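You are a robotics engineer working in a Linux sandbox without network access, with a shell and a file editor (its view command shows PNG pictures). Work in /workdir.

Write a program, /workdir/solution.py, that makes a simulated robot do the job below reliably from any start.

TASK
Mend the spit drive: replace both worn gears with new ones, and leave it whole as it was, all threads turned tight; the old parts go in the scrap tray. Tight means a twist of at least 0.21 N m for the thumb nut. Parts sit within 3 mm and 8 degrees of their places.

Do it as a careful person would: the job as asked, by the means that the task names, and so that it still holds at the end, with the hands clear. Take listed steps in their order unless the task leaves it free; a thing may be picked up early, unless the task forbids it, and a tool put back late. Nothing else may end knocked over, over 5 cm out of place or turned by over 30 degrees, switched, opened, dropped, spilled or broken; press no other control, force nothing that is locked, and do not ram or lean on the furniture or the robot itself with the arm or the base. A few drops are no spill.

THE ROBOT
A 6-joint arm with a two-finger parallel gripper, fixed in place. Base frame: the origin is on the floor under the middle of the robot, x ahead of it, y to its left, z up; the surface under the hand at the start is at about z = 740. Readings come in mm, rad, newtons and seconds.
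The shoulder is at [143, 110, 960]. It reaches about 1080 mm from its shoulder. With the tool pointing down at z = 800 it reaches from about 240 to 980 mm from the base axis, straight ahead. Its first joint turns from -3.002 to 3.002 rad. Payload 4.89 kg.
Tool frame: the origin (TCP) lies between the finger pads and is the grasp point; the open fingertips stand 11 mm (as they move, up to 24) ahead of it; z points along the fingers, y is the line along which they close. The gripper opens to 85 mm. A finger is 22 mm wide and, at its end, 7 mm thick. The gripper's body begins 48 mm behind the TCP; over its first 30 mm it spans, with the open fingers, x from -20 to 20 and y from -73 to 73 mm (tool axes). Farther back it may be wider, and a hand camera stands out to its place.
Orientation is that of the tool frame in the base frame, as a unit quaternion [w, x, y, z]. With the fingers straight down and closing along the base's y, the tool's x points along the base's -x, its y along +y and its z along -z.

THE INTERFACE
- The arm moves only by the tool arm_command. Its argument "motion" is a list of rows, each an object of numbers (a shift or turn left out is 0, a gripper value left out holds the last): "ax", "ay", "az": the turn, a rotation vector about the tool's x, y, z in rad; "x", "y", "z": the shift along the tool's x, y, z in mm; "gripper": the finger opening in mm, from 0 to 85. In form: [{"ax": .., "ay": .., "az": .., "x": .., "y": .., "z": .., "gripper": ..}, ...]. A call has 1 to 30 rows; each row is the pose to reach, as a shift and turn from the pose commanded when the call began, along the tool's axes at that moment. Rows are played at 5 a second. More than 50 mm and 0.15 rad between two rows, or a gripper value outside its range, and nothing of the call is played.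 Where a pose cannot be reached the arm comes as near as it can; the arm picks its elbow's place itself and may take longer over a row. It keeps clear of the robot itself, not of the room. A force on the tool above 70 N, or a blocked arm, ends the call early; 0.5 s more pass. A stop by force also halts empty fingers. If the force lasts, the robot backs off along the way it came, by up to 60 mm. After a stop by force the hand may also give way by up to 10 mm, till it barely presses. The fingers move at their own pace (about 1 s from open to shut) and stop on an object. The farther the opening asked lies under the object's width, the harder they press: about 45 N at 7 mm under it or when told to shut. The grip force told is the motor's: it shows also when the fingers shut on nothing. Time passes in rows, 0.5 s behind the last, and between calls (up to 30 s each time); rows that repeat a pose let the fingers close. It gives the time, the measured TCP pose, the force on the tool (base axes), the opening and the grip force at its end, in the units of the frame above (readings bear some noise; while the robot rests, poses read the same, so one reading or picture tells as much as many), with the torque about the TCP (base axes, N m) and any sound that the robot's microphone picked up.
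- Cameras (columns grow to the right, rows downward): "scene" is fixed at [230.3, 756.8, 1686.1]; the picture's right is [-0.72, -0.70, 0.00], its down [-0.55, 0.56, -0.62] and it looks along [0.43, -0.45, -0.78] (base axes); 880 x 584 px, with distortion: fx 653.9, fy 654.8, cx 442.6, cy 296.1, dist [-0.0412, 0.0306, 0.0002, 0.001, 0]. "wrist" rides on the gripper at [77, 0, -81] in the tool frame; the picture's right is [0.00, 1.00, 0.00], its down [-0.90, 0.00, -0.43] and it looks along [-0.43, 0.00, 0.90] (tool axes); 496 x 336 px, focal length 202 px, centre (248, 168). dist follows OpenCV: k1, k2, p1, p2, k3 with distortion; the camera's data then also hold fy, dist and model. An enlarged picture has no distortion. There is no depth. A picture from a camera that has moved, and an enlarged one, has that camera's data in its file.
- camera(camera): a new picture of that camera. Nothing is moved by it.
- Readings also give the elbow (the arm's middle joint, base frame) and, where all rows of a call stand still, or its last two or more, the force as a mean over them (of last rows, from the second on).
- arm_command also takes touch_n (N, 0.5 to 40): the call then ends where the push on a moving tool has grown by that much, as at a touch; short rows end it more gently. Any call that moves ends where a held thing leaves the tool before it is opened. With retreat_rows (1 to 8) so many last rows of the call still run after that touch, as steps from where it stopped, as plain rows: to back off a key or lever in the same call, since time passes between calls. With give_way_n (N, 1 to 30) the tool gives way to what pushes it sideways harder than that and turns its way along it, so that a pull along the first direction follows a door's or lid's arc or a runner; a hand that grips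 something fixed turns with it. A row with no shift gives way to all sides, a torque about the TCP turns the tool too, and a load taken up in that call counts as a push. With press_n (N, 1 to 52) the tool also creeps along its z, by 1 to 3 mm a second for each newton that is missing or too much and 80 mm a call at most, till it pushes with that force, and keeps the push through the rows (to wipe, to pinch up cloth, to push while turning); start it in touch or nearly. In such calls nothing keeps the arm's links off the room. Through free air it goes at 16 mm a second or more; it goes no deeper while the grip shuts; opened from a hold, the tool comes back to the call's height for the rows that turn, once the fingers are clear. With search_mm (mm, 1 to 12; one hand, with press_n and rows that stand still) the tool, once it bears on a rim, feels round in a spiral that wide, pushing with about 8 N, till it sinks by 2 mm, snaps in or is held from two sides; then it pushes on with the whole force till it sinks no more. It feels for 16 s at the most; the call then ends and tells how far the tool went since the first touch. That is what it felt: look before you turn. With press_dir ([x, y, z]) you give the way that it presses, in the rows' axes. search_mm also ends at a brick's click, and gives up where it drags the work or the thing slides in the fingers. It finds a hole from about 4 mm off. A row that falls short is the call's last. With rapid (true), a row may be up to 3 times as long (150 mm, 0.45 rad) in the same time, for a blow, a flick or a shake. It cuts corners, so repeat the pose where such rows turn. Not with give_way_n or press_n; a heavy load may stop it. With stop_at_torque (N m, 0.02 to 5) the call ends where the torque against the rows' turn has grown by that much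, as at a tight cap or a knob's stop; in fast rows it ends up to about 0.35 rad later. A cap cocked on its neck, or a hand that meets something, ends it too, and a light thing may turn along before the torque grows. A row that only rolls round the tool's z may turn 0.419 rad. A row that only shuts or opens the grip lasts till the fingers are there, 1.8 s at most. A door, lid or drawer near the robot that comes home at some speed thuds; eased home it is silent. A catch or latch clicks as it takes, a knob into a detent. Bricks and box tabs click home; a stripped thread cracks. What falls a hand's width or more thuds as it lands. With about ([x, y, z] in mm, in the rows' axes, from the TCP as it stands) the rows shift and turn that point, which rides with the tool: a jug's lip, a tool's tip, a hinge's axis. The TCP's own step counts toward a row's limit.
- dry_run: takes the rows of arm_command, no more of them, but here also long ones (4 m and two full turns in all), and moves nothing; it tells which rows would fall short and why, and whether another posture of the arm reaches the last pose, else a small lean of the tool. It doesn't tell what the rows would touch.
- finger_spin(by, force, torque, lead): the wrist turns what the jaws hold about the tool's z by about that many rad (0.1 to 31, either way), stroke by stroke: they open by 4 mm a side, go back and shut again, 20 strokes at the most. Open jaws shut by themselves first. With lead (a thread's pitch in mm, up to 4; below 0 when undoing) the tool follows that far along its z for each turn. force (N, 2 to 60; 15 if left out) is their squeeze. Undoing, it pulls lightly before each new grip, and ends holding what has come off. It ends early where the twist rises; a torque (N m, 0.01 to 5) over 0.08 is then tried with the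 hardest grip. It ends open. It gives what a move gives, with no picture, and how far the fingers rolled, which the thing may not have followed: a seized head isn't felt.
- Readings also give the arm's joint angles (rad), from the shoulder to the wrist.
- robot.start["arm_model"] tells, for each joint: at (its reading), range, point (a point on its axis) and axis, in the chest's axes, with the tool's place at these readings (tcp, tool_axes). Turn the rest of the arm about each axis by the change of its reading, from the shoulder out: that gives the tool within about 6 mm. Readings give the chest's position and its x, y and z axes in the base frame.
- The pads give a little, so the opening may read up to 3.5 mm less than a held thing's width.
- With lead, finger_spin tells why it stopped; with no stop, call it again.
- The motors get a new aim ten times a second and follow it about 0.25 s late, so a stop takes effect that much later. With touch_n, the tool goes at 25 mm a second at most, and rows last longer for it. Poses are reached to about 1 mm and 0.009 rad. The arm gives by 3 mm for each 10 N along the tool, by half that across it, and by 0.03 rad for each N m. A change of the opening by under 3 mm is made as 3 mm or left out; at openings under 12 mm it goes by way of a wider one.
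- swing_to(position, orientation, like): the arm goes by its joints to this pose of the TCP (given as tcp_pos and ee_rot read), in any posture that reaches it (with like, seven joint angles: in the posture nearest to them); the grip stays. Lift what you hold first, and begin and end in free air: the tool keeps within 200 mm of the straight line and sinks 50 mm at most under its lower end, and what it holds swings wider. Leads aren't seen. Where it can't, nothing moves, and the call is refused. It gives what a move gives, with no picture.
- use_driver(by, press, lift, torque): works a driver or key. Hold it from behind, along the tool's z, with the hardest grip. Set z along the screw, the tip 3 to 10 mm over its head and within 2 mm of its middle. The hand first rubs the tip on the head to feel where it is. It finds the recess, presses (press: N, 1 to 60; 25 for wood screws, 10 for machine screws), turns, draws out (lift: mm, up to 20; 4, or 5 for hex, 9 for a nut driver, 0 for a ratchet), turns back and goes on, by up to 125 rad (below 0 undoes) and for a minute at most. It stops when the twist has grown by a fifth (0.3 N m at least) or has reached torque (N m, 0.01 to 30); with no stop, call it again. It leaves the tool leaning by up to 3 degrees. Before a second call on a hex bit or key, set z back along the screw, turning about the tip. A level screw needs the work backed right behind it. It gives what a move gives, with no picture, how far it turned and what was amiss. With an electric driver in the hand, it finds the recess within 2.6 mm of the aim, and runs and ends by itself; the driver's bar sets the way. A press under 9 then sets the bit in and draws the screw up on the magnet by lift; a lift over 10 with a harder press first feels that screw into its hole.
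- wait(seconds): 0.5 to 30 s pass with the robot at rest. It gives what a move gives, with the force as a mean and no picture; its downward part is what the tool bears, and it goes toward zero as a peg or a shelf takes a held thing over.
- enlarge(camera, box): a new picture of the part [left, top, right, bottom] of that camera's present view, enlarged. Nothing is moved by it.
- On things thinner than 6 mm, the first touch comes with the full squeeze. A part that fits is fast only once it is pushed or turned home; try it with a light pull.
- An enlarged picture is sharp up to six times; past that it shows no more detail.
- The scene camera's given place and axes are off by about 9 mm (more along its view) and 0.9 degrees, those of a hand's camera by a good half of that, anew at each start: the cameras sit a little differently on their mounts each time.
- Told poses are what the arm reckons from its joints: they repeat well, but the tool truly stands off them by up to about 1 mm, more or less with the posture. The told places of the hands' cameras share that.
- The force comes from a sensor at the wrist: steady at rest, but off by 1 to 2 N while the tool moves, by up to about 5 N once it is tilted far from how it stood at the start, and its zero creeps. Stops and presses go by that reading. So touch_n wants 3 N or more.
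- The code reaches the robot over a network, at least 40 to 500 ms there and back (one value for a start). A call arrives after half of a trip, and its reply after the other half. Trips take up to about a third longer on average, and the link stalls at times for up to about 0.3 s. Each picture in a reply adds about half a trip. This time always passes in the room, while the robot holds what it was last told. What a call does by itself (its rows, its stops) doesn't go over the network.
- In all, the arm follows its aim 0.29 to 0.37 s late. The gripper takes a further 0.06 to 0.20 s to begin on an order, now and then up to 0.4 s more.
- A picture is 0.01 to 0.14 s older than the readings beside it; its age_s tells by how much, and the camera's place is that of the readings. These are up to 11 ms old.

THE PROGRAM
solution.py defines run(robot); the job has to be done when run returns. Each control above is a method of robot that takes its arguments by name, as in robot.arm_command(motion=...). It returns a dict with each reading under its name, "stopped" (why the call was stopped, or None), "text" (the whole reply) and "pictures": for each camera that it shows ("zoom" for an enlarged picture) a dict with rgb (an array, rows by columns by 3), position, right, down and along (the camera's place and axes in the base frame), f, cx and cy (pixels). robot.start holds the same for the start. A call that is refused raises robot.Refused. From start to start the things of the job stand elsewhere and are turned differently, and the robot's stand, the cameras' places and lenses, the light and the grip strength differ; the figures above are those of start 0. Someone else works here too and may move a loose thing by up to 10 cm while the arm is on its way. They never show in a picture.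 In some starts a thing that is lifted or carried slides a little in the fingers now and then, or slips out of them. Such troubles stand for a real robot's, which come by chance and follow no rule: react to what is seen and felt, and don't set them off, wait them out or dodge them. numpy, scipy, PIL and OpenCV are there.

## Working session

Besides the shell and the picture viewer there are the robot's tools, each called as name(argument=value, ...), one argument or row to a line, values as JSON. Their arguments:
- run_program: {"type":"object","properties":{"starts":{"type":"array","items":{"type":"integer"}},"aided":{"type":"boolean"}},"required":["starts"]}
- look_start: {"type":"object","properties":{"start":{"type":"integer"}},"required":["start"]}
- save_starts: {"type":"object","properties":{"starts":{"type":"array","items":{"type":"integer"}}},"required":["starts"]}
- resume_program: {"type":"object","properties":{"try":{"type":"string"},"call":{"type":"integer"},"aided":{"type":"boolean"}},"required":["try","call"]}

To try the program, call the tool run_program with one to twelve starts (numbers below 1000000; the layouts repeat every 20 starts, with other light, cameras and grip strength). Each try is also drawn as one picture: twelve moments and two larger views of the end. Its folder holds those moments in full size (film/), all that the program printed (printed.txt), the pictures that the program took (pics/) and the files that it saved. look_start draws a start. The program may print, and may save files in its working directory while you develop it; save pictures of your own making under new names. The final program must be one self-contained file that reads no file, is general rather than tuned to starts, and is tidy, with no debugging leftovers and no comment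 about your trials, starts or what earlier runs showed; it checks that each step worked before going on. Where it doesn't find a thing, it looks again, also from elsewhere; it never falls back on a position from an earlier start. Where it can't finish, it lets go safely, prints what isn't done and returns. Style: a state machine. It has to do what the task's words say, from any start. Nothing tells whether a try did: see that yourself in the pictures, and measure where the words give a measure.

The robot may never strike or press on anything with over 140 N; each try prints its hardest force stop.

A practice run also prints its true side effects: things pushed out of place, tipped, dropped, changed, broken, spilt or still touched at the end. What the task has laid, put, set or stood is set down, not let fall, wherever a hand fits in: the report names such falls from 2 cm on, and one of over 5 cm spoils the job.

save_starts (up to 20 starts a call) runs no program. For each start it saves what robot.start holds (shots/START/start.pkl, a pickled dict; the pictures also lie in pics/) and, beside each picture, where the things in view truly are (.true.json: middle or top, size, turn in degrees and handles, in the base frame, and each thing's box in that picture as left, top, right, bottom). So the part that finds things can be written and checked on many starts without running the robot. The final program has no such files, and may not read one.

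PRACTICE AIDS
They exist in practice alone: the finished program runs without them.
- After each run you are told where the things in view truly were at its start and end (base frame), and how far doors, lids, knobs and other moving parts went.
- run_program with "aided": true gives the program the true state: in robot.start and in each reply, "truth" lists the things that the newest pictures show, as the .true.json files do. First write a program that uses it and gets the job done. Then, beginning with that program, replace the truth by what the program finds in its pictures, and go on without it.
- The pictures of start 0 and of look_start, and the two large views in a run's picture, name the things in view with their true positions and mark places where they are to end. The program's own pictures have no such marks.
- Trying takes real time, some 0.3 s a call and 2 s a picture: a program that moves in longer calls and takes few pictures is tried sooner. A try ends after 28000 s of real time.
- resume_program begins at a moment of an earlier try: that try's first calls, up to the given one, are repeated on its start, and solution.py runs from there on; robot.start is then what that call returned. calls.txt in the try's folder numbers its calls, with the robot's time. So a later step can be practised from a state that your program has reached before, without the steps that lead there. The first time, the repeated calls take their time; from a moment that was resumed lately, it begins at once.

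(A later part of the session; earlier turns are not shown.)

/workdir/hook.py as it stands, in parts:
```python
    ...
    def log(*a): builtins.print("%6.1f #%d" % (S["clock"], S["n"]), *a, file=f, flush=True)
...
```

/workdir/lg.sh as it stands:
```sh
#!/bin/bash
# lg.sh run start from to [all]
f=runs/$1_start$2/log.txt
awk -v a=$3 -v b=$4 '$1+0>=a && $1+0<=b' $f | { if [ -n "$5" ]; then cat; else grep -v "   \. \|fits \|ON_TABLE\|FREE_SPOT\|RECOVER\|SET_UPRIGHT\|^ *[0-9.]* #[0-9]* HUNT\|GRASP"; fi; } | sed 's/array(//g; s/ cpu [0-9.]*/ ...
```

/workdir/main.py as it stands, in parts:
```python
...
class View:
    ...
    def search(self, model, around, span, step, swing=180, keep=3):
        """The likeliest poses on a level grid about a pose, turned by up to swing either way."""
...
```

run_program(
  starts=[101,103,108,109,110,111,112,114,117,118,119],
  aided=true,
)

```text
start 101: the program ran to its end; ended at 786 s after 324 calls; force stops 0; side effects: none; picture: runs/026_start101/film.png
truly, at the start (base frame, mm): spit gear middle [735.0, 355.0, 770.0], turned -90.0 degrees; spit gear middle [735.0, 271.0, 770.0], turned -90.0 degrees; spit gear middle [735.0, 187.0, 770.0], turned -90.0 degrees; idler gear middle [578.0, 437.0, 752.0], turned 6.0 degrees; idler gear middle [876.0, 427.0, 752.0], turned -129.0 degrees; crank gear middle [734.0, 145.0, 773.0], turned -75.0 degrees; drive cover middle [735.0, 250.0, 787.0], turned -90.0 degrees; thumb nut middle [735.0, 404.0, 785.0], turned -90.0 degrees; thumb nut middle [735.0, 96.0, 785.0], turned -90.0 degrees; hand crank middle [711.0, 139.0, 814.0], turned -75.0 degrees; scrap tray top [700.0, -55.0, 744.0], turned -90.0 degrees
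truly, at the end (base frame, mm): spit gear middle [735.0, 355.0, 770.0], turned -90.0 degrees; spit gear middle [735.0, 271.0, 770.0], turned -89.0 degrees; spit gear middle [735.0, 187.0, 770.0], turned -89.0 degrees; crank gear middle [735.0, 145.0, 773.0], turned -78.0 degrees; drive cover middle [736.0, 250.0, 787.0], turned -90.0 degrees; thumb nut middle [735.0, 404.0, 785.0], turned -113.0 degrees; thumb nut middle [735.0, 96.0, 785.0], turned -146.0 degrees; hand crank middle [713.0, 138.0, 814.0], turned -74.0 degrees; worn gear middle [701.0, -28.0, 756.0], turned -67.0 degrees; worn gear middle [700.0, -84.0, 756.0], turned -68.0 degrees; scrap tray top [700.0, -55.0, 744.0], turned -90.0 degrees; scrap tray middle [700.0, -55.0, 755.0], turned -90.0 degrees; leaflet middle [926.0, 131.0, 873.0], turned -97.0 degrees
300 Setback while trying to lift the cover: injected slip of the cover
332 Setback while trying to lift the cover: injected slip of the cover
786 The spit drive is mended.

start 103: the program ran to its end; ended at 845 s after 351 calls; force stops 0; side effects: none; picture: runs/026_start103/film.png
truly, at the start (base frame, mm): spit gear middle [635.0, 605.0, 770.0], turned -90.0 degrees; spit gear middle [635.0, 521.0, 770.0], turned -90.0 degrees; spit gear middle [635.0, 437.0, 770.0], turned -90.0 degrees; idler gear middle [656.0, 742.0, 752.0], turned -132.0 degrees; idler gear middle [464.0, 554.0, 752.0], turned -135.0 degrees; crank gear middle [634.0, 395.0, 773.0], turned -75.0 degrees; drive cover middle [635.0, 500.0, 787.0], turned -90.0 degrees; thumb nut middle [635.0, 654.0, 785.0], turned -90.0 degrees; thumb nut middle [635.0, 346.0, 785.0], turned -90.0 degrees; hand crank middle [611.0, 389.0, 814.0],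 turned -75.0 degrees; scrap tray top [584.0, 269.0, 744.0], turned -20.0 degrees; scrap tray middle [584.0, 269.0, 755.0], turned -20.0 degrees
truly, at the end (base frame, mm): spit gear middle [635.0, 605.0, 770.0], turned -90.0 degrees; spit gear middle [635.0, 521.0, 770.0], turned -91.0 degrees; spit gear middle [635.0, 437.0, 770.0], turned -90.0 degrees; crank gear middle [634.0, 395.0, 773.0], turned -77.0 degrees; drive cover middle [635.0, 500.0, 787.0], turned -90.0 degrees; thumb nut middle [635.0, 654.0, 785.0], turned -146.0 degrees; thumb nut middle [635.0, 346.0, 785.0], turned -144.0 degrees; hand crank middle [611.0, 388.0, 813.0], turned -74.0 degrees; worn gear middle [558.0, 277.0, 756.0], turned -67.0 degrees; worn gear middle [610.0, 260.0, 756.0], turned -68.0 degrees; scrap tray top [584.0, 269.0, 744.0], turned -20.0 degrees; scrap tray middle [584.0, 269.0, 755.0], turned -20.0 degrees
301 Setback while trying to lift the cover: injected slip of the cover
447 Setback while trying to fit the new gears: the new gear is not in the fingers
539 Setback while trying to put the cover back: injected slip of the cover
845 The spit drive is mended.

start 108: the program ran to its end; ended at 724 s after 318 calls; force stops 0; side effects: none; picture: runs/026_start108/film.png
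truly, at the start (base frame, mm): spit gear middle [685.0, 305.0, 770.0], turned -90.0 degrees; spit gear middle [685.0, 221.0, 770.0], turned -90.0 degrees; spit gear middle [685.0, 137.0, 770.0], turned -90.0 degrees; idler gear middle [678.0, 472.0, 752.0], turned -128.0 degrees; idler gear middle [529.0, 456.0, 752.0], turned -25.0 degrees; crank gear middle [684.0, 95.0, 773.0], turned -75.0 degrees; drive cover middle [685.0, 200.0, 787.0], turned -90.0 degrees; thumb nut middle [685.0, 354.0, 785.0], turned -90.0 degrees; thumb nut middle [685.0, 46.0, 785.0], turned -90.0 degrees; hand crank middle [661.0, 89.0, 814.0], turned -75.0 degrees; scrap tray top [650.0, -105.0, 744.0], turned -90.0 degrees
truly, at the end (base frame, mm): spit gear middle [685.0, 305.0, 770.0], turned -90.0 degrees; spit gear middle [685.0, 221.0, 770.0], turned -90.0 degrees; spit gear middle [685.0, 137.0, 770.0], turned -90.0 degrees; crank gear middle [685.0, 95.0, 773.0], turned -77.0 degrees; drive cover middle [686.0, 200.0, 787.0], turned -90.0 degrees; thumb nut middle [685.0, 354.0, 785.0], turned -159.0 degrees; thumb nut middle [685.0, 46.0, 785.0], turned -140.0 degrees; hand crank middle [662.0, 89.0, 814.0], turned -75.0 degrees; worn gear middle [651.0, -78.0, 756.0], turned -68.0 degrees; worn gear middle [651.0, -132.0, 756.0], turned -68.0 degrees; scrap tray top [650.0, -105.0, 744.0], turned -90.0 degrees; scrap tray middle [650.0, -105.0, 755.0], turned -90.0 degrees
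282 Setback while trying to lift the cover: injected slip of the cover
309 Setback while trying to lift the cover: injected slip of the cover
724 The spit drive is mended.

start 109: the program ran to its end; ended at 729 s after 318 calls; force stops 0; side effects: none; picture: runs/026_start109/film.png
truly, at the start (base frame, mm): spit gear middle [685.0, 455.0, 770.0], turned -90.0 degrees; spit gear middle [685.0, 371.0, 770.0], turned -90.0 degrees; spit gear middle [685.0, 287.0, 770.0], turned -90.0 degrees; idler gear middle [606.0, 564.0, 752.0], turned -27.0 degrees; idler gear middle [432.0, 356.0, 752.0], turned 3.0 degrees; crank gear middle [684.0, 245.0, 773.0], turned -75.0 degrees; drive cover middle [685.0, 350.0, 787.0], turned -90.0 degrees; thumb nut middle [685.0, 504.0, 785.0], turned -90.0 degrees; thumb nut middle [685.0, 196.0, 785.0], turned -90.0 degrees; hand crank middle [661.0, 239.0, 814.0], turned -75.0 degrees; scrap tray top [650.0, 45.0, 744.0], turned -90.0 degrees
truly, at the end (base frame, mm): spit gear middle [685.0, 455.0, 770.0], turned -90.0 degrees; spit gear middle [685.0, 371.0, 770.0], turned -90.0 degrees; spit gear middle [685.0, 287.0, 770.0], turned -90.0 degrees; crank gear middle [685.0, 245.0, 773.0], turned -78.0 degrees; drive cover middle [686.0, 350.0, 787.0], turned -90.0 degrees; thumb nut middle [685.0, 504.0, 785.0], turned -143.0 degrees; thumb nut middle [685.0, 196.0, 785.0], turned -138.0 degrees; hand crank middle [662.0, 239.0, 814.0], turned -76.0 degrees; worn gear middle [651.0, 72.0, 756.0], turned -67.0 degrees; worn gear middle [651.0, 18.0, 756.0], turned -68.0 degrees; scrap tray top [650.0, 45.0, 744.0], turned -90.0 degrees; scrap tray middle [650.0, 45.0, 755.0], turned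 -90.0 degrees
284 Setback while trying to lift the cover: injected slip of the cover
312 Setback while trying to lift the cover: injected slip of the cover
729 The spit drive is mended.

start 110: the program ran to its end; ended at 761 s after 324 calls; force stops 0; side effects: none; picture: runs/026_start110/film.png
truly, at the start (base frame, mm): spit gear middle [685.0, 455.0, 770.0], turned -90.0 degrees; spit gear middle [685.0, 371.0, 770.0], turned -90.0 degrees; spit gear middle [685.0, 287.0, 770.0], turned -90.0 degrees; idler gear middle [554.0, 465.0, 752.0], turned 109.0 degrees; idler gear middle [613.0, 607.0, 752.0], turned 157.0 degrees; crank gear middle [684.0, 245.0, 773.0], turned -75.0 degrees; drive cover middle [685.0, 350.0, 787.0], turned -90.0 degrees; thumb nut middle [685.0, 504.0, 785.0], turned -90.0 degrees; thumb nut middle [685.0, 196.0, 785.0], turned -90.0 degrees; hand crank middle [661.0, 239.0, 814.0], turned -75.0 degrees; scrap tray top [650.0, 45.0, 744.0], turned -90.0 degrees
truly, at the end (base frame, mm): spit gear middle [685.0, 455.0, 770.0], turned -90.0 degrees; spit gear middle [685.0, 371.0, 770.0], turned -90.0 degrees; spit gear middle [685.0, 287.0, 770.0], turned -90.0 degrees; crank gear middle [685.0, 245.0, 773.0], turned -78.0 degrees; drive cover middle [686.0, 350.0, 787.0], turned -90.0 degrees; thumb nut middle [685.0, 504.0, 785.0], turned -144.0 degrees; thumb nut middle [685.0, 196.0, 785.0], turned -140.0 degrees; hand crank middle [662.0, 239.0, 814.0], turned -75.0 degrees; worn gear middle [651.0, 72.0, 756.0], turned -67.0 degrees; worn gear middle [651.0, 18.0, 756.0], turned -68.0 degrees; scrap tray top [650.0, 45.0, 744.0], turned -90.0 degrees; scrap tray middle [650.0, 45.0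, 755.0], turned -90.0 degrees
303 Setback while trying to lift the cover: injected slip of the cover
761 The spit drive is mended.

start 111: the program ran to its end; ended at 749 s after 327 calls; force stops 1, the hardest at 70 N; side effects: none; picture: runs/026_start111/film.png
truly, at the start (base frame, mm): spit gear middle [635.0, 405.0, 770.0], turned -90.0 degrees; spit gear middle [635.0, 321.0, 770.0], turned -90.0 degrees; spit gear middle [635.0, 237.0, 770.0], turned -90.0 degrees; idler gear middle [506.0, 199.0, 752.0], turned 72.0 degrees; idler gear middle [623.0, 579.0, 752.0], turned -57.0 degrees; crank gear middle [634.0, 195.0, 773.0], turned -75.0 degrees; drive cover middle [635.0, 300.0, 787.0], turned -90.0 degrees; thumb nut middle [635.0, 454.0, 785.0], turned -90.0 degrees; thumb nut middle [635.0, 146.0, 785.0], turned -90.0 degrees; hand crank middle [611.0, 189.0, 814.0], turned -75.0 degrees; scrap tray top [589.0, 66.0, 744.0], turned 155.0 degrees
truly, at the end (base frame, mm): spit gear middle [635.0, 405.0, 770.0], turned -90.0 degrees; spit gear middle [635.0, 321.0, 770.0], turned -90.0 degrees; spit gear middle [635.0, 237.0, 770.0], turned -89.0 degrees; crank gear middle [635.0, 195.0, 773.0], turned -79.0 degrees; drive cover middle [635.0, 299.0, 787.0], turned -90.0 degrees; thumb nut middle [635.0, 454.0, 785.0], turned -150.0 degrees; thumb nut middle [635.0, 146.0, 785.0], turned -166.0 degrees; hand crank middle [612.0, 189.0, 814.0], turned -76.0 degrees; worn gear middle [566.0, 78.0, 756.0], turned -68.0 degrees; worn gear middle [615.0, 56.0, 756.0], turned -67.0 degrees; scrap tray top [589.0, 66.0, 744.0], turned 155.0 degrees; scrap tray middle [589.0, 66.0, 755.0], turned 155.0 degrees; leaflet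 middle [855.0, 275.0, 873.0], turned -102.0 degrees
285 Setback while trying to lift the cover: injected slip of the cover
446 Setback while trying to put the cover back: injected slip of the cover
749 The spit drive is mended.

start 112: the program ran to its end; ended at 755 s after 289 calls; force stops 0; side effects: none; picture: runs/026_start112/film.png
truly, at the start (base frame, mm): spit gear middle [735.0, 455.0, 770.0], turned -90.0 degrees; spit gear middle [735.0, 371.0, 770.0], turned -90.0 degrees; spit gear middle [735.0, 287.0, 770.0], turned -90.0 degrees; idler gear middle [463.0, 641.0, 752.0], turned 76.0 degrees; idler gear middle [637.0, 607.0, 752.0], turned -66.0 degrees; crank gear middle [734.0, 245.0, 773.0], turned -75.0 degrees; drive cover middle [735.0, 350.0, 787.0], turned -90.0 degrees; thumb nut middle [735.0, 504.0, 785.0], turned -90.0 degrees; thumb nut middle [735.0, 196.0, 785.0], turned -90.0 degrees; hand crank middle [711.0, 239.0, 814.0], turned -75.0 degrees; scrap tray top [607.0, 234.0, 744.0], turned -129.0 degrees
truly, at the end (base frame, mm): spit gear middle [735.0, 455.0, 770.0], turned -90.0 degrees; spit gear middle [735.0, 371.0, 770.0], turned -90.0 degrees; spit gear middle [735.0, 287.0, 770.0], turned -90.0 degrees; crank gear middle [734.0, 245.0, 773.0], turned -78.0 degrees; drive cover middle [735.0, 350.0, 787.0], turned -90.0 degrees; thumb nut middle [735.0, 504.0, 785.0], turned -150.0 degrees; thumb nut middle [735.0, 196.0, 785.0], turned -153.0 degrees; hand crank middle [711.0, 238.0, 814.0], turned -75.0 degrees; worn gear middle [626.0, 255.0, 756.0], turned -67.0 degrees; worn gear middle [590.0, 214.0, 756.0], turned -68.0 degrees; scrap tray top [607.0, 234.0, 744.0], turned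 -129.0 degrees; scrap tray middle [607.0, 234.0, 755.0], turned -129.0 degrees
445 Setback while trying to put the cover back: injected slip of the cover
755 The spit drive is mended.

start 114: the program ran to its end; ended at 800 s after 321 calls; force stops 0; side effects: none; picture: runs/026_start114/film.png
truly, at the start (base frame, mm): spit gear middle [635.0, 355.0, 770.0], turned -90.0 degrees; spit gear middle [635.0, 271.0, 770.0], turned -90.0 degrees; spit gear middle [635.0, 187.0, 770.0], turned -90.0 degrees; idler gear middle [749.0, 436.0, 752.0], turned -68.0 degrees; idler gear middle [561.0, 682.0, 752.0], turned 21.0 degrees; crank gear middle [634.0, 145.0, 773.0], turned -75.0 degrees; drive cover middle [635.0, 250.0, 787.0], turned -90.0 degrees; thumb nut middle [635.0, 404.0, 785.0], turned -90.0 degrees; thumb nut middle [635.0, 96.0, 785.0], turned -90.0 degrees; hand crank middle [611.0, 139.0, 814.0], turned -75.0 degrees; scrap tray top [600.0, -55.0, 744.0], turned -90.0 degrees; scrap tray middle [600.0, -55.0, 755.0], turned -90.0 degrees
truly, at the end (base frame, mm): spit gear middle [635.0, 355.0, 771.0], turned -90.0 degrees; spit gear middle [635.0, 271.0, 771.0], turned -90.0 degrees; spit gear middle [635.0, 187.0, 770.0], turned -90.0 degrees; crank gear middle [635.0, 145.0, 773.0], turned -78.0 degrees; drive cover middle [635.0, 251.0, 787.0], turned -90.0 degrees; thumb nut middle [635.0, 404.0, 785.0], turned -123.0 degrees; thumb nut middle [635.0, 96.0, 785.0], turned -144.0 degrees; hand crank middle [612.0, 140.0, 814.0], turned -76.0 degrees; worn gear middle [601.0, -28.0, 756.0], turned -68.0 degrees; worn gear middle [601.0, -84.0, 756.0], turned -67.0 degrees; scrap tray top [600.0, -55.0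, 744.0], turned -90.0 degrees; scrap tray middle [600.0, -55.0, 755.0], turned -90.0 degrees
451 Setback while trying to put the cover back: injected slip of the cover
481 Setback while trying to put the cover back: injected slip of the cover
800 The spit drive is mended.

start 117: the program ran to its end; ended at 789 s after 318 calls; force stops 0; side effects: none; picture: runs/026_start117/film.png
truly, at the start (base frame, mm): spit gear middle [685.0, 355.0, 770.0], turned -90.0 degrees; spit gear middle [685.0, 271.0, 770.0], turned -90.0 degrees; spit gear middle [685.0, 187.0, 770.0], turned -90.0 degrees; idler gear middle [519.0, 562.0, 752.0], turned -39.0 degrees; idler gear middle [801.0, 321.0, 752.0], turned 36.0 degrees; crank gear middle [684.0, 145.0, 773.0], turned -75.0 degrees; drive cover middle [685.0, 250.0, 787.0], turned -90.0 degrees; thumb nut middle [685.0, 404.0, 785.0], turned -90.0 degrees; thumb nut middle [685.0, 96.0, 785.0], turned -90.0 degrees; hand crank middle [661.0, 139.0, 814.0], turned -75.0 degrees; scrap tray top [650.0, -55.0, 744.0], turned -90.0 degrees; scrap tray middle [650.0, -55.0, 755.0], turned -90.0 degrees
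truly, at the end (base frame, mm): spit gear middle [685.0, 355.0, 770.0], turned -90.0 degrees; spit gear middle [685.0, 271.0, 770.0], turned -90.0 degrees; spit gear middle [685.0, 187.0, 770.0], turned -90.0 degrees; crank gear middle [685.0, 145.0, 773.0], turned -78.0 degrees; drive cover middle [686.0, 250.0, 787.0], turned -90.0 degrees; thumb nut middle [685.0, 404.0, 785.0], turned -111.0 degrees; thumb nut middle [685.0, 96.0, 785.0], turned -142.0 degrees; hand crank middle [662.0, 139.0, 814.0], turned -74.0 degrees; worn gear middle [651.0, -28.0, 756.0], turned -68.0 degrees; worn gear middle [650.0, -82.0, 756.0], turned -68.0 degrees; scrap tray top [650.0, -55.0, 744.0], turned -90.0 degrees; scrap tray middle [650.0, -55.0, 755.0], turned -90.0 degrees
435 Setback while trying to put the cover back: injected slip of the cover
467 Setback while trying to put the cover back: injected slip of the cover
789 The spit drive is mended.

start 118: the program ran to its end; ended at 870 s after 333 calls; force stops 0; side effects: none; picture: runs/026_start118/film.png
truly, at the start (base frame, mm): spit gear middle [635.0, 355.0, 770.0], turned -90.0 degrees; spit gear middle [635.0, 271.0, 770.0], turned -90.0 degrees; spit gear middle [635.0, 187.0, 770.0], turned -90.0 degrees; idler gear middle [696.0, 439.0, 752.0], turned 81.0 degrees; idler gear middle [368.0, 361.0, 752.0], turned -86.0 degrees; crank gear middle [634.0, 145.0, 773.0], turned -75.0 degrees; drive cover middle [635.0, 250.0, 787.0], turned -90.0 degrees; thumb nut middle [635.0, 404.0, 785.0], turned -90.0 degrees; thumb nut middle [635.0, 96.0, 785.0], turned -90.0 degrees; hand crank middle [611.0, 139.0, 814.0], turned -75.0 degrees; scrap tray top [600.0, -55.0, 744.0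], turned -90.0 degrees
truly, at the end (base frame, mm): spit gear middle [635.0, 355.0, 770.0], turned -90.0 degrees; spit gear middle [635.0, 271.0, 770.0], turned -90.0 degrees; spit gear middle [635.0, 187.0, 770.0], turned -90.0 degrees; crank gear middle [635.0, 145.0, 773.0], turned -78.0 degrees; drive cover middle [636.0, 250.0, 787.0], turned -90.0 degrees; thumb nut middle [635.0, 404.0, 785.0], turned -106.0 degrees; thumb nut middle [635.0, 96.0, 785.0], turned -141.0 degrees; hand crank middle [612.0, 138.0, 814.0], turned -74.0 degrees; worn gear middle [600.0, -28.0, 756.0], turned -68.0 degrees; worn gear middle [601.0, -82.0, 756.0], turned -67.0 degrees; scrap tray top [600.0, -55.0, 744.0], turned -90.0 degrees; scrap tray middle [600.0, -55.0, 755.0], turned -90.0 degrees
336 Setback while trying to lift the cover: injected slip of the cover
531 Setback while trying to put the cover back: injected slip of the cover
870 The spit drive is mended.

start 119: the program ran to its end; ended at 747 s after 330 calls; force stops 0; side effects: none; picture: runs/026_start119/film.png
truly, at the start (base frame, mm): spit gear middle [735.0, 405.0, 770.0], turned -90.0 degrees; spit gear middle [735.0, 321.0, 770.0], turned -90.0 degrees; spit gear middle [735.0, 237.0, 770.0], turned -90.0 degrees; idler gear middle [750.0, 553.0, 752.0], turned -10.0 degrees; idler gear middle [602.0, 339.0, 752.0], turned -156.0 degrees; crank gear middle [734.0, 195.0, 773.0], turned -75.0 degrees; drive cover middle [735.0, 300.0, 787.0], turned -90.0 degrees; thumb nut middle [735.0, 454.0, 785.0], turned -90.0 degrees; thumb nut middle [735.0, 146.0, 785.0], turned -90.0 degrees; hand crank middle [711.0, 189.0, 814.0], turned -75.0 degrees; scrap tray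 top [700.0, -5.0, 744.0], turned -90.0 degrees; scrap tray middle [700.0, -5.0, 755.0], turned -90.0 degrees
truly, at the end (base frame, mm): spit gear middle [735.0, 405.0, 770.0], turned -90.0 degrees; spit gear middle [735.0, 321.0, 770.0], turned -90.0 degrees; spit gear middle [735.0, 237.0, 770.0], turned -90.0 degrees; crank gear middle [735.0, 195.0, 773.0], turned -78.0 degrees; drive cover middle [736.0, 300.0, 787.0], turned -90.0 degrees; thumb nut middle [735.0, 454.0, 785.0], turned -146.0 degrees; thumb nut middle [735.0, 146.0, 785.0], turned -56.0 degrees; hand crank middle [712.0, 189.0, 814.0], turned -75.0 degrees; worn gear middle [701.0, 22.0, 756.0], turned -68.0 degrees; worn gear middle [701.0, -32.0, 756.0], turned -68.0 degrees; scrap tray top [700.0, -5.0, 744.0], turned -90.0 degrees; scrap tray middle [700.0, -5.0, 755.0], turned -90.0 degrees
282 Setback while trying to lift the cover: injected slip of the cover
313 Setback while trying to lift the cover: injected slip of the cover
747 The spit drive is mended.
```

```bash
cd /workdir; grep -n -i "force\b.*stop\|above\|70 N\|blocked" runs/026_start111/log.txt | cut -c1-260 | head; t=$(grep -i "70 N\|blocked\|force of" runs/026_start111/log.txt | head -1 | awk '{print int($1)}'); echo $t; tail -3 runs/026_start119/calls.txt; grep -n "SCREW_ON" runs/026_start119/log.txt
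```

```text
129: 288.4 #106    . arm_co 11  [  7.5 -19.1  97.6] y91.3 t2.9 F [-0.8, 0.9, -1.2] Mz -0.02 w 9.9 ['stopped in row 5: the force on the tool passed its limit at 70 N (the readings are from after the stop); the c']
339: 592.7 #260    . finger 0 {'by': 1.2, 'force': 25, 'torque': 0.45, 'lead': 1.15} [154.1   0.2  65.3] y82.2 t0.4 F [-0.3, -0.6, 0.5] Mz 0.0 w 43.5 ['fingers rolled: 0.314', 'strokes: 2', 'stopped: the twist at the wrist rose to the torque asked for']
384: 703.9 #298    . finger 0 {'by': 1.2, 'force': 25, 'torque': 0.45, 'lead': 1.15} [-154.1    0.    65.2] y98.6 t0.9 F [-0.6, -0.5, 0.4] Mz 0.02 w 41.5 ['fingers rolled: 0.14', 'strokes: 2', 'stopped: the twist at the wrist rose to the torque asked for']
288
328 743.1 s enlarge
329 743.5 s enlarge
330 746.7 s arm_command
320: 502.1 #237 SCREW_ON thumb nut
365: 612.9 #275 SCREW_ON thumb nut
```

```bash
cd /workdir; grep "   \. " runs/026_start111/log.txt | python3 -c "
import sys,re
for l in sys.stdin:
    m=re.search(r'F \[(.*?)\]',l)
    f=[float(x) for x in m[1].split(',')]
    if max(map(abs,f))>18 or 'stopped' in l and 'as much as was asked' not in l: print(re.sub(' +',' ',l.strip())[:250])
" | head -30; ./lg.sh 026 103 420 480 all | cut -c1-200 | head -40
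```

```text
288.4 #106 . arm_co 11 [ 7.5 -19.1 97.6] y91.3 t2.9 F [-0.8, 0.9, -1.2] Mz -0.02 w 9.9 ['stopped in row 5: the force on the tool passed its limit at 70 N (the readings are from after the stop); the c']
576.5 #258 . arm_co 19 {'stop_at_torque': 0.12} [153.9 0.1 65.3] y65.2 t0.3 F [0.2, 0.6, 0.2] Mz -0.05 w 29.2 ['stopped in row 14: the torque grew by the amount asked; the commanded pose is now the measured one']
592.7 #260 . finger 0 {'by': 1.2, 'force': 25, 'torque': 0.45, 'lead': 1.15} [154.1 0.2 65.3] y82.2 t0.4 F [-0.3, -0.6, 0.5] Mz 0.0 w 43.5 ['fingers rolled: 0.314', 'strokes: 2', 'stopped: the twist at the wrist rose to the torque asked for']
688.5 #296 . arm_co 19 {'stop_at_torque': 0.12} [-154.2 0.2 65.2] y66.0 t0.2 F [-0.2, -0.2, 0.3] Mz 0.03 w 27.9 ['stopped in row 14: the torque grew by the amount asked; the commanded pose is now the measured one']
703.9 #298 . finger 0 {'by': 1.2, 'force': 25, 'torque': 0.45, 'lead': 1.15} [-154.1 0. 65.2] y98.6 t0.9 F [-0.6, -0.5, 0.4] Mz 0.02 w 41.5 ['fingers rolled: 0.14', 'strokes: 2', 'stopped: the twist at the wrist rose to the torque asked for']
736.9 #318 . arm_co 3 [104.3 1.6 91.4] y104.4 t0.7 F [0.6, 0.6, 24.8] Mz 0.02 w 0.0
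738.2 #319 . arm_co 3 [104.2 2.4 90.7] y104.4 t0.7 F [0.5, 1.5, 31.5] Mz 0.02 w 0.0 ['heard: snap']
 420.4 #172 . arm_co 9 [231. -50.5 150.4] y89.9 t0.2 F [0.0, -0.1, -0.1] Mz 0.0 w 14.7 
 420.4 #173 ON_TABLE 4 0.5 [230.9 -50.1 0. ] y70.1 t0.0 170 -> ['[231.1 -51.1 0. ] y71.6 t0.0']
 420.4 #173 SIGHT_TRAY -> [231.1 -51.1 0. ] y71.6 t0.0
 423.6 #174 . arm_co 3 [222.1 -77.1 81.2] y89.9 t0.1 F [-0.2, 0.1, 0.4] Mz 0.01 w 14.7 
 427.0 #175 . arm_co 17 {'touch_n': 4} [222.2 -76.3 41.5] y89.8 t0.0 F [0.1, 0.3, 0.4] Mz 0.0 w 14.7 ['stopped in row 13: the force on the tool changed by as much as was asked; the commanded
 428.2 #176 . arm_co 1 [222.2 -76.3 41.4] y89.8 t0.1 F [0.0, 0.0, 0.5] Mz 0.0 w 30.0 
 429.9 #177 . arm_co 4 [222.3 -76.7 86.4] y89.8 t0.1 F [-0.7, 0.0, -0.3] Mz 0.0 w 30.0 
 431.3 #178 . arm_co 3 [231. -51.2 150.1] y89.8 t0.0 F [-0.6, 0.2, -0.3] Mz 0.0 w 30.0 
 431.3 #179 ON_TABLE 4 0.5 [231.1 -51.1 0. ] y71.6 t0.0 170 -> ['[231.1 -50.2 0. ] y70.2 t0.0']
 431.3 #179 SIGHT_TRAY -> [231.1 -50.2 0. ] y70.2 t0.0
 431.3 #180 fits [(0.79, 0.61), (0.16, 0.62)]
 431.3 #180 INSPECT worn gear -> True [222.8 -76.5 4. ] y22.5 t0.0 | true [222.6 -76.9 4.6] y23.0 t0.0 tilt 0
 431.3 #180 FIT_GEAR
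 436.4 #181 . arm_co 9 [-63.5 -0.3 109.8] y89.9 t0.1 F [-0.7, 0.2, 0.3] Mz 0.0 w 44.7 
 436.4 #182 fits [(0.93, 0.88)]
 436.4 #182 fits [(0.91, 0.88)]
 436.4 #182 MESHING_PHASE [-62.9 0.2 8. ] y15.0 t0.0 -> 14.982492156552453
 441.1 #183 . arm_co 10 [-238.7 10. 83.1] y105.0 t11.8 F [-0.6, 0.4, 0.6] Mz 0.01 w 30.0 
 441.1 #184 fits [(0.96, 0.6), (0.18, 0.59)]
 441.1 #184 INSPECT new gear -> True [-241.9 21.6 0. ] y17.6 t0.0 | true [-242.5 20.9 0.6] y-42.0 t0.0 tilt 0
 441.1 #184 GRASP new gear
 443.9 #185 . arm_co 5 [-240.1 13.5 63. ] y105.0 t11.8 F [-0.2, 0.7, -0.3] Mz 0.01 w 30.0 
 445.7 #186 . arm_co 5 {'touch_n': 6} [-240.8 18.4 39.1] y105.0 t11.8 F [-0.4, 0.6, 0.4] Mz 0.01 w 30.0 
 447.4 #187 . arm_co 1 [-240.9 18.3 39.1] y105.0 t11.8 F [-0.3, 0.3, 0.5] Mz 0.02 w 0.0 
 447.4 #187 PRINT fit the new gears: the new gear is not in the fingers
 447.4 #187 RECOVER
 449.0 #188 . arm_co 1 [-240.9 18.3 39.1] y105.0 t11.8 F [-0.2, 0.3, 0.3] Mz 0.02 w 14.7 
 451.8 #189 . arm_co 10 [-239.2 11.8 130.2] y105.0 t11.8 F [-0.1, 0.5, -0.4] Mz 0.01 w 14.7 
 451.8 #189 HUNT new gear
 453.7 #190 . arm_co 5 [-188.6 -21.5 184.6] y90.3 t0.2 F [-0.1, 0.3, 0.2] Mz 0.0 w 85.2 
 453.7 #191 ON_TABLE 3 0.55 [-241.9 21.6 0. ] y90.0 t0.0 400 -> ['[-277.8 98.3 0. ] y108.0 t0.0']
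 453.7 #191 SPOTS new gear -> [[-275.3, 92. , 10. ]), [-171.3, 120.1, 10. ]), [-159.7, -12.4, 64.1])]
 456.9 #192 . arm_co 7 [-171.6 6.5 120.3] y48.9 t0.3 F [-0.3, -0.2, 0.6] Mz 0.02 w 85.2 
 456.9 #193 guesses [(0.95, 0), (0.76, 180), (0.32, 50), (0.31, 99), (0.3, 138), (0.3, 165)]
 461.6 #194 . arm_co 11 [-171.8 6.4 120.1] y124.9 t0.1 F [-0.2, -0.2, 0.0] Mz 0.01 w 85.2 
 461.6 #195 anyhow fit 0.91 shown 0.64 [-277.9 97.9 0.3] y-71.9 t0.2
 461.6 #195 EXAMINE new gear -> at [-277.8 98.3 7. ] True [-277.9 97.9 0.1] y-71.9 t0.2 | true [-278.5 96.8 0.6] y-42.0 t0.0 tilt 0
 467.7 #196 . arm_co 7 [-260.9 67.6 74.4] y120.0 t36.0 F [-0.1, 0.5, 0.3] Mz 0.05 w 29.1 
 467.7 #197 fits [(0.87, 0.5), (0.24, 0.5)]
 467.7 #197 INSPECT new gear -> True [-278.4 98.1 0. ] y-71.8 t0.0 | true [-278.5 96.8 0.6] y-42.0 t0.0 tilt 0
```

```bash
cd /workdir; W=230 ./lg.sh 026 111 278 312 all | head -40; W=200 ./lg.sh 026 119 600 720 all | cut -c1-215 | grep -v "arm_co 1[0-9] \[" 
```

```text
 279.6 #99 . arm_co 5 {'touch_n': 6} [20.7 -0. 63.1] y90.1 t0.2 F [0.2, 0.0, 0.7] Mz 0.02 w 23.5 
 281.1 #100 . arm_co 1 [20.7 -0.1 63.1] y90.1 t0.2 F [-0.5, 0.0, 1.1] Mz 0.06 w 9.9 
 282.7 #101 . arm_co 4 {'touch_n': 20} [20.9 -0.4 78.5] y90.1 t0.3 F [-0.2, -0.2, -2.6] Mz -0.01 w 9.9 
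 282.7 #101 DROP cover [ 0. -0.1 49.6] y-0.0 t0.0
 283.8 #102 . arm_co 1 [20.9 -0.1 78.8] y90.1 t0.3 F [-0.2, -0.3, 0.0] Mz -0.01 w 18.4 
 285.1 #103 . arm_co 1 [20.9 -0.2 78.8] y90.1 t0.3 F [-0.1, -0.4, 0.0] Mz -0.05 w 9.9 
 285.1 #103 PRINT lift the cover: injected slip of the cover
 285.1 #103 RECOVER
 286.6 #104 . arm_co 4 {'touch_n': 15} [21. -0.2 98.5] y90.1 t0.3 F [-0.1, -0.1, -2.1] Mz -0.01 w 9.9 
 286.6 #104 PARK cover
 286.6 #105 FREE_SPOT cover -> [-160. -130. 0.] y0.0 t0.0
 288.4 #106 . arm_co 11 [ 7.5 -19.1 97.6] y91.3 t2.9 F [-0.8, 0.9, -1.2] Mz -0.02 w 9.9 ['stopped in row 5: the force on the tool passed its limit at 70 N (the readings are from after the stop); the c']
 290.0 #107 . arm_co 4 {'touch_n': 15} [ 8.8 -18.1 116.4] y91.2 t3.6 F [-0.1, -0.2, -2.1] Mz -0.02 w 9.9 
 290.0 #107 PARK cover
 290.0 #108 FREE_SPOT cover -> [-160. -130. 0.] y0.0 t0.0
 292.0 #109 . arm_co 6 [-137.8 -129.4 67.2] y89.9 t0.5 F [-0.2, -0.8, -1.8] Mz 0.0 w 9.9 
 293.7 #110 . arm_co 16 {'touch_n': 4} [-137.3 -128.9 54. ] y89.9 t0.4 F [-0.4, -0.6, -2.0] Mz 0.01 w 9.9 ['stopped in row 5: the force on the tool changed by as much as was asked; the commanded pose now lies on the ro']
 294.8 #111 . arm_co 2 [-138.4 -129.4 80.1] y89.9 t0.2 F [0.1, -0.1, -2.6] Mz -0.02 w 9.9 
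 294.8 #112 FREE_SPOT cover -> [-380. -130. 0.] y0.0 t0.0
 297.4 #113 . arm_co 7 [-358.6 -130.1 71. ] y89.9 t0.2 F [-0.4, -0.3, -1.9] Mz 0.0 w 9.9 
 299.2 #114 . arm_co 17 {'touch_n': 4} [-358.6 -129.6 53.7] y89.9 t0.2 F [-0.1, -0.3, -1.6] Mz 0.0 w 9.9 ['stopped in row 6: the force on the tool changed by as much as was asked; the commanded pose now lies on the ro']
 300.4 #115 . arm_co 2 [-358.2 -129.4 79.4] y90.3 t0.3 F [0.1, -0.4, -1.9] Mz 0.0 w 9.9 
 300.4 #116 FREE_SPOT cover -> [-380. -230. 0.] y0.0 t0.0
 302.4 #117 . arm_co 4 [-358.5 -229.7 69.3] y89.9 t0.1 F [0.0, -0.1, -1.9] Mz 0.0 w 9.9 
 304.1 #118 . arm_co 16 {'touch_n': 4} [-358.5 -229.8 53.4] y89.9 t0.1 F [0.0, -0.3, -1.6] Mz 0.01 w 9.9 ['stopped in row 5: the force on the tool changed by as much as was asked; the commanded pose now lies on the ro']
 305.2 #119 . arm_co 2 [-358.7 -229.5 80. ] y89.9 t0.1 F [-0.1, -0.5, -2.1] Mz 0.0 w 9.9 
 307.3 #120 . arm_co 16 {'touch_n': 4} [-358.5 -229.7 53.6] y89.9 t0.2 F [-0.1, -0.4, -1.4] Mz 0.01 w 9.9 ['stopped in row 7: the force on the tool changed by as much as was asked; the commanded pose now lies on the ro']
 308.5 #121 . arm_co 1 [-358.6 -229.6 53.7] y89.9 t0.3 F [-0.3, -0.2, 0.9] Mz 0.01 w 19.7 
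 311.0 #122 . arm_co 9 [-358.5 -229.8 130.1] y89.9 t0.2 F [-0.1, 0.2, 0.1] Mz -0.01 w 19.7 
 311.0 #122 HUNT cover
 600.6 #268 . arm_co 5 [-159.5 -94.3 50.9] y89.7 t0.0 F [0.3, -0.5, -0.3] Mz 0.01 w 41.6 
 602.3 #269 . arm_co 5 {'touch_n': 6} [-159.6 -94. 26.9] y90.3 t0.0 F [0.0, -1.1, 0.2] Mz 0.0 w 41.6 
 603.8 #270 . arm_co 1 [-159.6 -94. 26.9] y90.3 t0.0 F [0.5, -0.9, 0.4] Mz 0.0 w 27.6 
 605.5 #271 . arm_co 5 {'touch_n': 20} [-159. -94.6 52.1] y90.3 t0.0 F [0.3, -0.4, -1.2] Mz -0.03 w 27.6 
 605.5 #271 INSERT thumb nut [-154.1 0.4 44. ] y0.1 t0.0 28
 608.0 #272 . arm_co 9 [-153.9 0.7 106.6] y84.9 t0.2 F [0.7, -1.1, -0.8] Mz -0.02 w 27.6 
 608.0 #273 fits [(0.91, 0.45), (0.91, 0.45)]
 608.0 #273 SIGHT_HELD thumb nut -> [-154. -0.3 79.7] y-118.0 t0.2 rel [ 0.9 -0. 26.9] | true [-154.8 -1. 80.8] y-28.0 t0.0 tilt 0
 609.9 #274 . arm_co 4 [-154.5 2.2 88.4] y83.3 t0.2 F [0.5, -0.5, -0.2] Mz -0.01 w 27.6 
 612.9 #275 . arm_co 11 {'touch_n': 8} [-154. 1.4 71.3] y83.3 t0.2 F [0.7, -0.8, 0.0] Mz 0.02 w 27.6 ['stopped in row 11: the force on the tool changed by as much as was asked; the commanded pose now 
 612.9 #275 SCREW_ON thumb nut
 614.0 #276 . arm_co 1 [-154. 1.4 71.3] y83.3 t0.2 F [0.6, -0.8, -0.2] Mz 0.0 w 42.8 
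 615.1 #277 . arm_co 2 [-154.8 0.6 71.2] y83.3 t0.2 F [-0.1, -0.7, -0.1] Mz -0.02 w 42.8 
 615.9 #278 . arm_co 1 {'touch_n': 6} [-154.7 0.7 67.1] y82.7 t0.2 F [0.3, -0.3, 0.1] Mz 0.0 w 42.8 
 619.6 #279 . arm_co 9 [-154.4 0.6 66.3] y-157.4 t0.0 F [-1.2, -1.9, 0.0] Mz 0.02 w 29.6 
 622.2 #280 . arm_co 10 {'stop_at_torque': 0.12} [-153.8 0.4 65.4] y-23.0 t0.2 F [0.2, -0.7, 2.7] Mz 0.02 w 29.6 
 629.1 #282 . arm_co 10 {'stop_at_torque': 0.12} [-153.8 0.5 65.3] y-23.0 t0.2 F [0.3, -0.2, 2.3] Mz 0.02 w 29.6 
 637.3 #284 . arm_co 10 {'stop_at_torque': 0.12} [-154.2 0.6 64.9] y-23.0 t0.1 F [0.7, -0.6, 2.3] Mz 0.03 w 29.6 
 644.3 #286 . arm_co 10 {'stop_at_torque': 0.12} [-154. 0.7 65. ] y-22.4 t0.1 F [-0.3, -0.2, 1.8] Mz 0.02 w 29.6 
 651.4 #288 . arm_co 10 {'stop_at_torque': 0.12} [-154.1 0.7 65.2] y-23.0 t0.2 F [0.0, -0.7, 1.5] Mz 0.03 w 29.6 
 658.6 #290 . arm_co 10 {'stop_at_torque': 0.12} [-154.2 0.5 64.9] y-22.6 t0.1 F [-0.1, -0.7, 1.9] Mz 0.01 w 29.6 
 666.1 #292 . arm_co 10 {'stop_at_torque': 0.12} [-154.3 0.5 65.2] y-22.8 t0.2 F [0.9, -0.8, 1.8] Mz 0.0 w 29.6 
 673.5 #294 . arm_co 10 {'stop_at_torque': 0.12} [-154.3 0.6 65.3] y-22.8 t0.0 F [0.4, -0.6, 1.9] Mz 0.04 w 29.6 
 680.4 #296 . arm_co 10 {'stop_at_torque': 0.12} [-154.2 0.4 65.2] y-22.7 t0.1 F [0.2, -0.1, 1.7] Mz 0.01 w 29.6 
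 687.9 #298 . arm_co 19 {'stop_at_torque': 0.12} [-154.1 0.7 65.6] y64.7 t0.2 F [0.6, -0.6, 0.1] Mz 0.08 w 28.0 ['stopped in row 14: the torque grew by the amount asked; the commanded pose is now the 
 690.5 #299 . arm_co 5 [-154. 0.5 64.9] y110.1 t0.1 F [-0.4, -1.4, 0.9] Mz 0.02 w 28.0 
 703.1 #300 . finger 0 {'by': 1.2, 'force': 25, 'torque': 0.45, 'lead': 1.15} [-153.9 0.5 64.8] y102.7 t0.6 F [0.5, -0.3, -0.1] Mz 0.0 w 41.6 ['fingers rolled: 0.0', 'strokes: 2', 'stopped: the twist 
 704.0 #301 . arm_co 1 [-153.9 0.5 64.8] y102.7 t0.6 F [0.5, -0.3, -0.1] Mz -0.01 w 41.6 
 705.5 #302 . arm_co 4 [-154. 0.8 108.8] y102.7 t0.3 F [-0.1, -0.7, -0.9] Mz -0.01 w 41.6 
 705.5 #303 fits [(0.99, 0.53), (0.99, 0.53)]
 705.5 #303 INSPECT thumb nut 6 -> True [-154.1 0.4 36.8] y3.9 t0.0 | true [-154.8 -0. 37.8] y-56.0 t0.0 tilt 0
 705.5 #303 FIT_CRANK
 708.6 #304 . arm_co 9 [ 104.9 -109.8 72.1] y104.6 t16.0 F [1.2, -0.8, -1.3] Mz 0.0 w 37.6 
 708.6 #305 fits [(0.69, 0.56), (0.36, 0.66)]
 708.6 #305 INSPECT crank -> True [ 98.3 -106.7 4.2] y20.6 t16.9 | true [ 108.2 -133.9 -11.2] y21.0 t0.0 tilt 16
 710.4 #306 . arm_co 2 [ 104.5 -125.7 72.3] y110.4 t16.0 F [1.7, -0.9, -0.8] Mz 0.02 w 37.6 
 710.4 #307 fits [(0.72, 0.61), (0.69, 0.62)]
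 710.4 #307 INSPECT crank -> True [ 98.4 -107.9 3.2] y21.3 t15.6 | true [ 108.2 -133.9 -11.2] y21.0 t0.0 tilt 16
 710.4 #307 GRASP crank
 712.7 #308 . arm_co 5 [ 103.1 -121.3 52.3] y111.4 t15.6 F [1.4, -0.6, -0.9] Mz 0.03 w 37.6 
 714.4 #309 . arm_co 5 {'touch_n': 6} [ 100.8 -115.1 28.9] y111.4 t15.6 F [1.6, -1.3, -0.8] Mz 0.05 w 37.6 
 715.7 #310 . arm_co 1 [ 100.8 -115.2 28.9] y111.4 t15.6 F [1.4, -1.2, -0.6] Mz 0.03 w 24.0 
 717.4 #311 . arm_co 5 {'touch_n': 20} [ 100.8 -115.2 54.1] y111.5 t15.7 F [1.2, -0.6, -1.5] Mz -0.01 w 24.0 
 717.4 #311 INSERT crank [105. -0. 48.] y15.1 t0.0 30
 719.1 #312 . arm_co 5 [105.5 -0.5 112.7] y105.1 t0.2 F [0.2, -0.5, -1.3] Mz -0.03 w 24.0 
 719.1 #313 fits [(0.71, 0.56), (0.67, 0.56)]
 719.1 #313 SIGHT_HELD crank -> [105.1 0.6 85.3] y16.5 t0.8 rel [-1.3 0.1 27.4] | true [110.2 -20.9 86.8] y16.0 t0.0 tilt 0
```

```bash
cd /workdir; cat > t27.py <<'E'
import glob,re,collections,numpy as np
D=collections.defaultdict(list)
for f in sorted(glob.glob('runs/0[12]*_start*/log.txt')):
    if f<'runs/018': continue
    for l in open(f):
        m=re.search(r'^ *(\S+) #\d+ SIGHT_HELD (.*?) -> \[(.*?)\] y(\S+) t(\S+) rel \[(.*?)\]',l)
        if m: D[m[2]].append((np.array(m[6].split(),float),float(m[5]),f[5:-8],m[1]))
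for k,v in D.items():
    a=np.array([x[0] for x in v]); med=np.median(a,0); print(k,len(v),med,a.std(0).round(2))
    for x in v:
        if np.abs(x[0]-med).max()>2.5 or x[1]>3: print('    ',x[0],x[1],x[2],x[3])
E
python3 t27.py; grep -h "PRINT Setback" runs/0{18,21,22,23,24,25,26}_start*/log.txt | sed 's/.*Setback while trying to //' | grep -v injected | sort | uniq -c | sort -rn
```

```text
new gear 109 [ 0.1  0.  37.4] [0.39 0.15 0.47]
cover 45 [ 0.6 20.9 29.6] [0.5  0.25 0.49]
thumb nut 105 [ 0.   0.  27.2] [0.46 0.17 0.4 ]
crank 48 [-0.4  0.  27. ] [0.59 0.54 0.41]
     [ 0.   3.3 27. ] 0.4 018_start1 795.5
     [-1.2  0.  27. ] 6.0 024_start60 888.6
     46 put the worn gears in the tray: the fingers met something on their way to the worn gear
     33 put the worn gears in the tray: the worn gear is not in the fingers
     21 tighten the thumb nuts: the thumb nut does not sit in its place
     15 put the worn gears in the tray: the worn gear is nowhere to be seen
     14 lift the cover: the cover is nowhere to be seen
      7 tighten the thumb nuts: the thumb nut does not go down to its place
      7 fit the new gears: the new gear does not get to stand in view
      6 put the worn gears in the tray: row 1 steps farther than a row can; nothing moved
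      6 fit the new gears: the new gear is not in the fingers
      6 fit the new gears: the fingers met something on their way to the new gear
      4 pull the crank: the crank is nowhere to be seen
      3 put the worn gears in the tray: the held part slipped out
      3 pull the crank: the held part slipped out
      2 push the crank home: the crank has shifted in the fingers
      2 push the crank home: the crank does not sit in its place
      2 pull the crank: the crank is not in the fingers
      2 lift the cover: the held part slipped out
      1 put the worn gears in the tray: row 9 steps farther than a row can; nothing moved
      1 put the cover back: the cover has shifted in the fingers
      1 pull the crank: the crank does not stay in view
      1 pull the crank: a pose was out of reach
      1 fit the new gears: the held part slipped out
```

```bash
cd /workdir; cat > t28.py <<'E'
import glob,re,collections,numpy as np
w=lambda a,p=360:(a+p/2)%p-p/2
out=[]
for f in sorted(glob.glob('runs/02*_start*/log.txt')):
    eng=None
    for l in open(f):
        m=re.search(r'SIGHT_HELD thumb nut -> \[.*?\] y(\S+) .*true \[.*?\] y(\S+)',l)
        if m: held=(float(m[1]),float(m[2])); hy=last; eng=None; n=0
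        m=re.search(r'   \. .*\] y(\S+) t',l)
        if m: last=float(m[1])
        if 'SCREW_ON' in l:
            try: eng=held[1]+w(last-hy); del held
            except NameError: eng=None
            n=0
        if 'stop_at_torque' in l: n+=1
        m=re.search(r'fingers rolled: ([-\d.]+)',l)
        if m: rolled=float(m[1])
        m=re.search(r'INSPECT thumb nut 6 -> True \[(.*?)\].*true \[.*?\] y(\S+)',l)
        if m and eng is not None: out.append((round(w(eng-float(m[2]))),n,rolled,f[5:-8],float(m[1].split()[2]))); eng=None
print(len(out)); a=sorted(out); print([x[0] for x in a]); print(a[:12]); print(a[-5:]); print(collections.Counter(x[1] for x in a)); print(np.percentile([x[4] for x in a],[0,5,50,95,100]))
E
python3 t28.py
```

```text
80
[-1, 16, 16, 16, 16, 17, 17, 18, 18, 18, 18, 18, 18, 18, 19, 19, 20, 20, 20, 20, 20, 20, 20, 21, 21, 21, 21, 21, 22, 22, 22, 22, 22, 22, 22, 22, 22, 23, 23, 23, 24, 24, 24, 25, 26, 26, 26, 26, 26, 26, 26, 26, 26, 27, 28, 28, 28, 29, 29, 29, 30, 30, 30, 31, 31, 32, 32, 33, 33, 33, 34, 34, 35, 36, 36, 36, 36, 38, 38, 38]
[(-1, 10, 0.384, '022_start27', 36.8), (16, 10, 0.122, '025_start82', 36.7), (16, 10, 0.244, '026_start118', 36.7), (16, 10, 0.314, '025_start84', 37.1), (16, 10, 0.314, '026_start111', 36.4), (17, 10, 0.0, '024_start77', 36.5), (17, 11, 0.227, '022_start27', 36.5), (18, 10, 0.0, '021_start13', 36.9), (18, 10, 0.0, '022_start24', 37.1), (18, 10, 0.0, '024_start68', 36.6), (18, 10, 0.0, '024_start72', 36.7), (18, 10, 0.0, '026_start109', 37.0)]
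[(36, 10, 0.122, '024_start66', 36.7), (36, 10, 0.122, '025_start82', 36.9), (38, 10, 0.14, '026_start108', 36.8), (38, 10, 1.047, '023_start45', 37.3), (38, 11, 0.349, '023_start43', 36.7)]
Counter({10: 76, 11: 4})
[36.3 36.4 36.7 37.2 37.4]
```

```bash
cd /workdir; grep -H "has shifted" runs/0*_start*/log.txt | cut -c1-140; grep -n "thumb nut" runs/022_start27/log.txt | grep "SIGHT_HELD\|SCREW\|INSPECT thumb nut 6\|PRINT" | cut -c1-190; grep -h "slid\b\|slides\|slipped in\|moved in the" runs/*/log.txt | cut -c1-250 | head
```

```text
runs/021_start13/log.txt: 772.9 #277 PRINT Setback while trying to push the crank home: the crank has shifted in the fingers
runs/021_start13/log.txt: 802.7 #293 PRINT Setback while trying to push the crank home: the crank has shifted in the fingers
runs/021_start16/log.txt: 476.3 #208 PRINT Setback while trying to put the cover back: the cover has shifted in the fingers
38:  85.9 #27 PRINT drops {'thumb nut0': 'carry 1.0', 'thumb nut1': 'carry 0.5'}
51:  99.3 #36 UNSCREW thumb nut
85: 190.9 #67 PRINT Setback while trying to undo the thumb nuts: injected slip of the thumb nut
157: 286.4 #126 UNSCREW thumb nut
341: 556.8 #262 PRINT Setback while trying to tighten the thumb nuts: injected slip of the thumb nut
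369: 588.4 #280 SIGHT_HELD thumb nut -> [154.8  -0.9  79.9] y0.3 t0.4 rel [ 0.3 -0.1 27.2] | true [ -33.8 -130.8   50.9] y154.0 t0.0 tilt 0 cpu 0.3
372: 593.4 #282 SCREW_ON thumb nut
401: 690.2 #310 INSPECT thumb nut 6 -> True [154.4   0.1  36.8] y9.2 t0.2 | true [ -33.8 -130.8   50.9] y154.0 t0.0 tilt 0 cpu 0.5
472: 793.0 #374 SIGHT_HELD thumb nut -> [-154.3   -0.6   79.8] y-60.1 t0.4 rel [ 0.4 -0.1 27.3] | true [-154.8   -0.8   80.9] y-60.0 t0.0 tilt 0 cpu 0.4
475: 798.1 #376 SCREW_ON thumb nut
512: 918.6 #412 INSPECT thumb nut 6 -> True [-153.8    0.2   36.5] y-16.5 t0.3 | true [-153.8    0.2   37.9] y-77.0 t0.0 tilt 0 cpu 0.4
```

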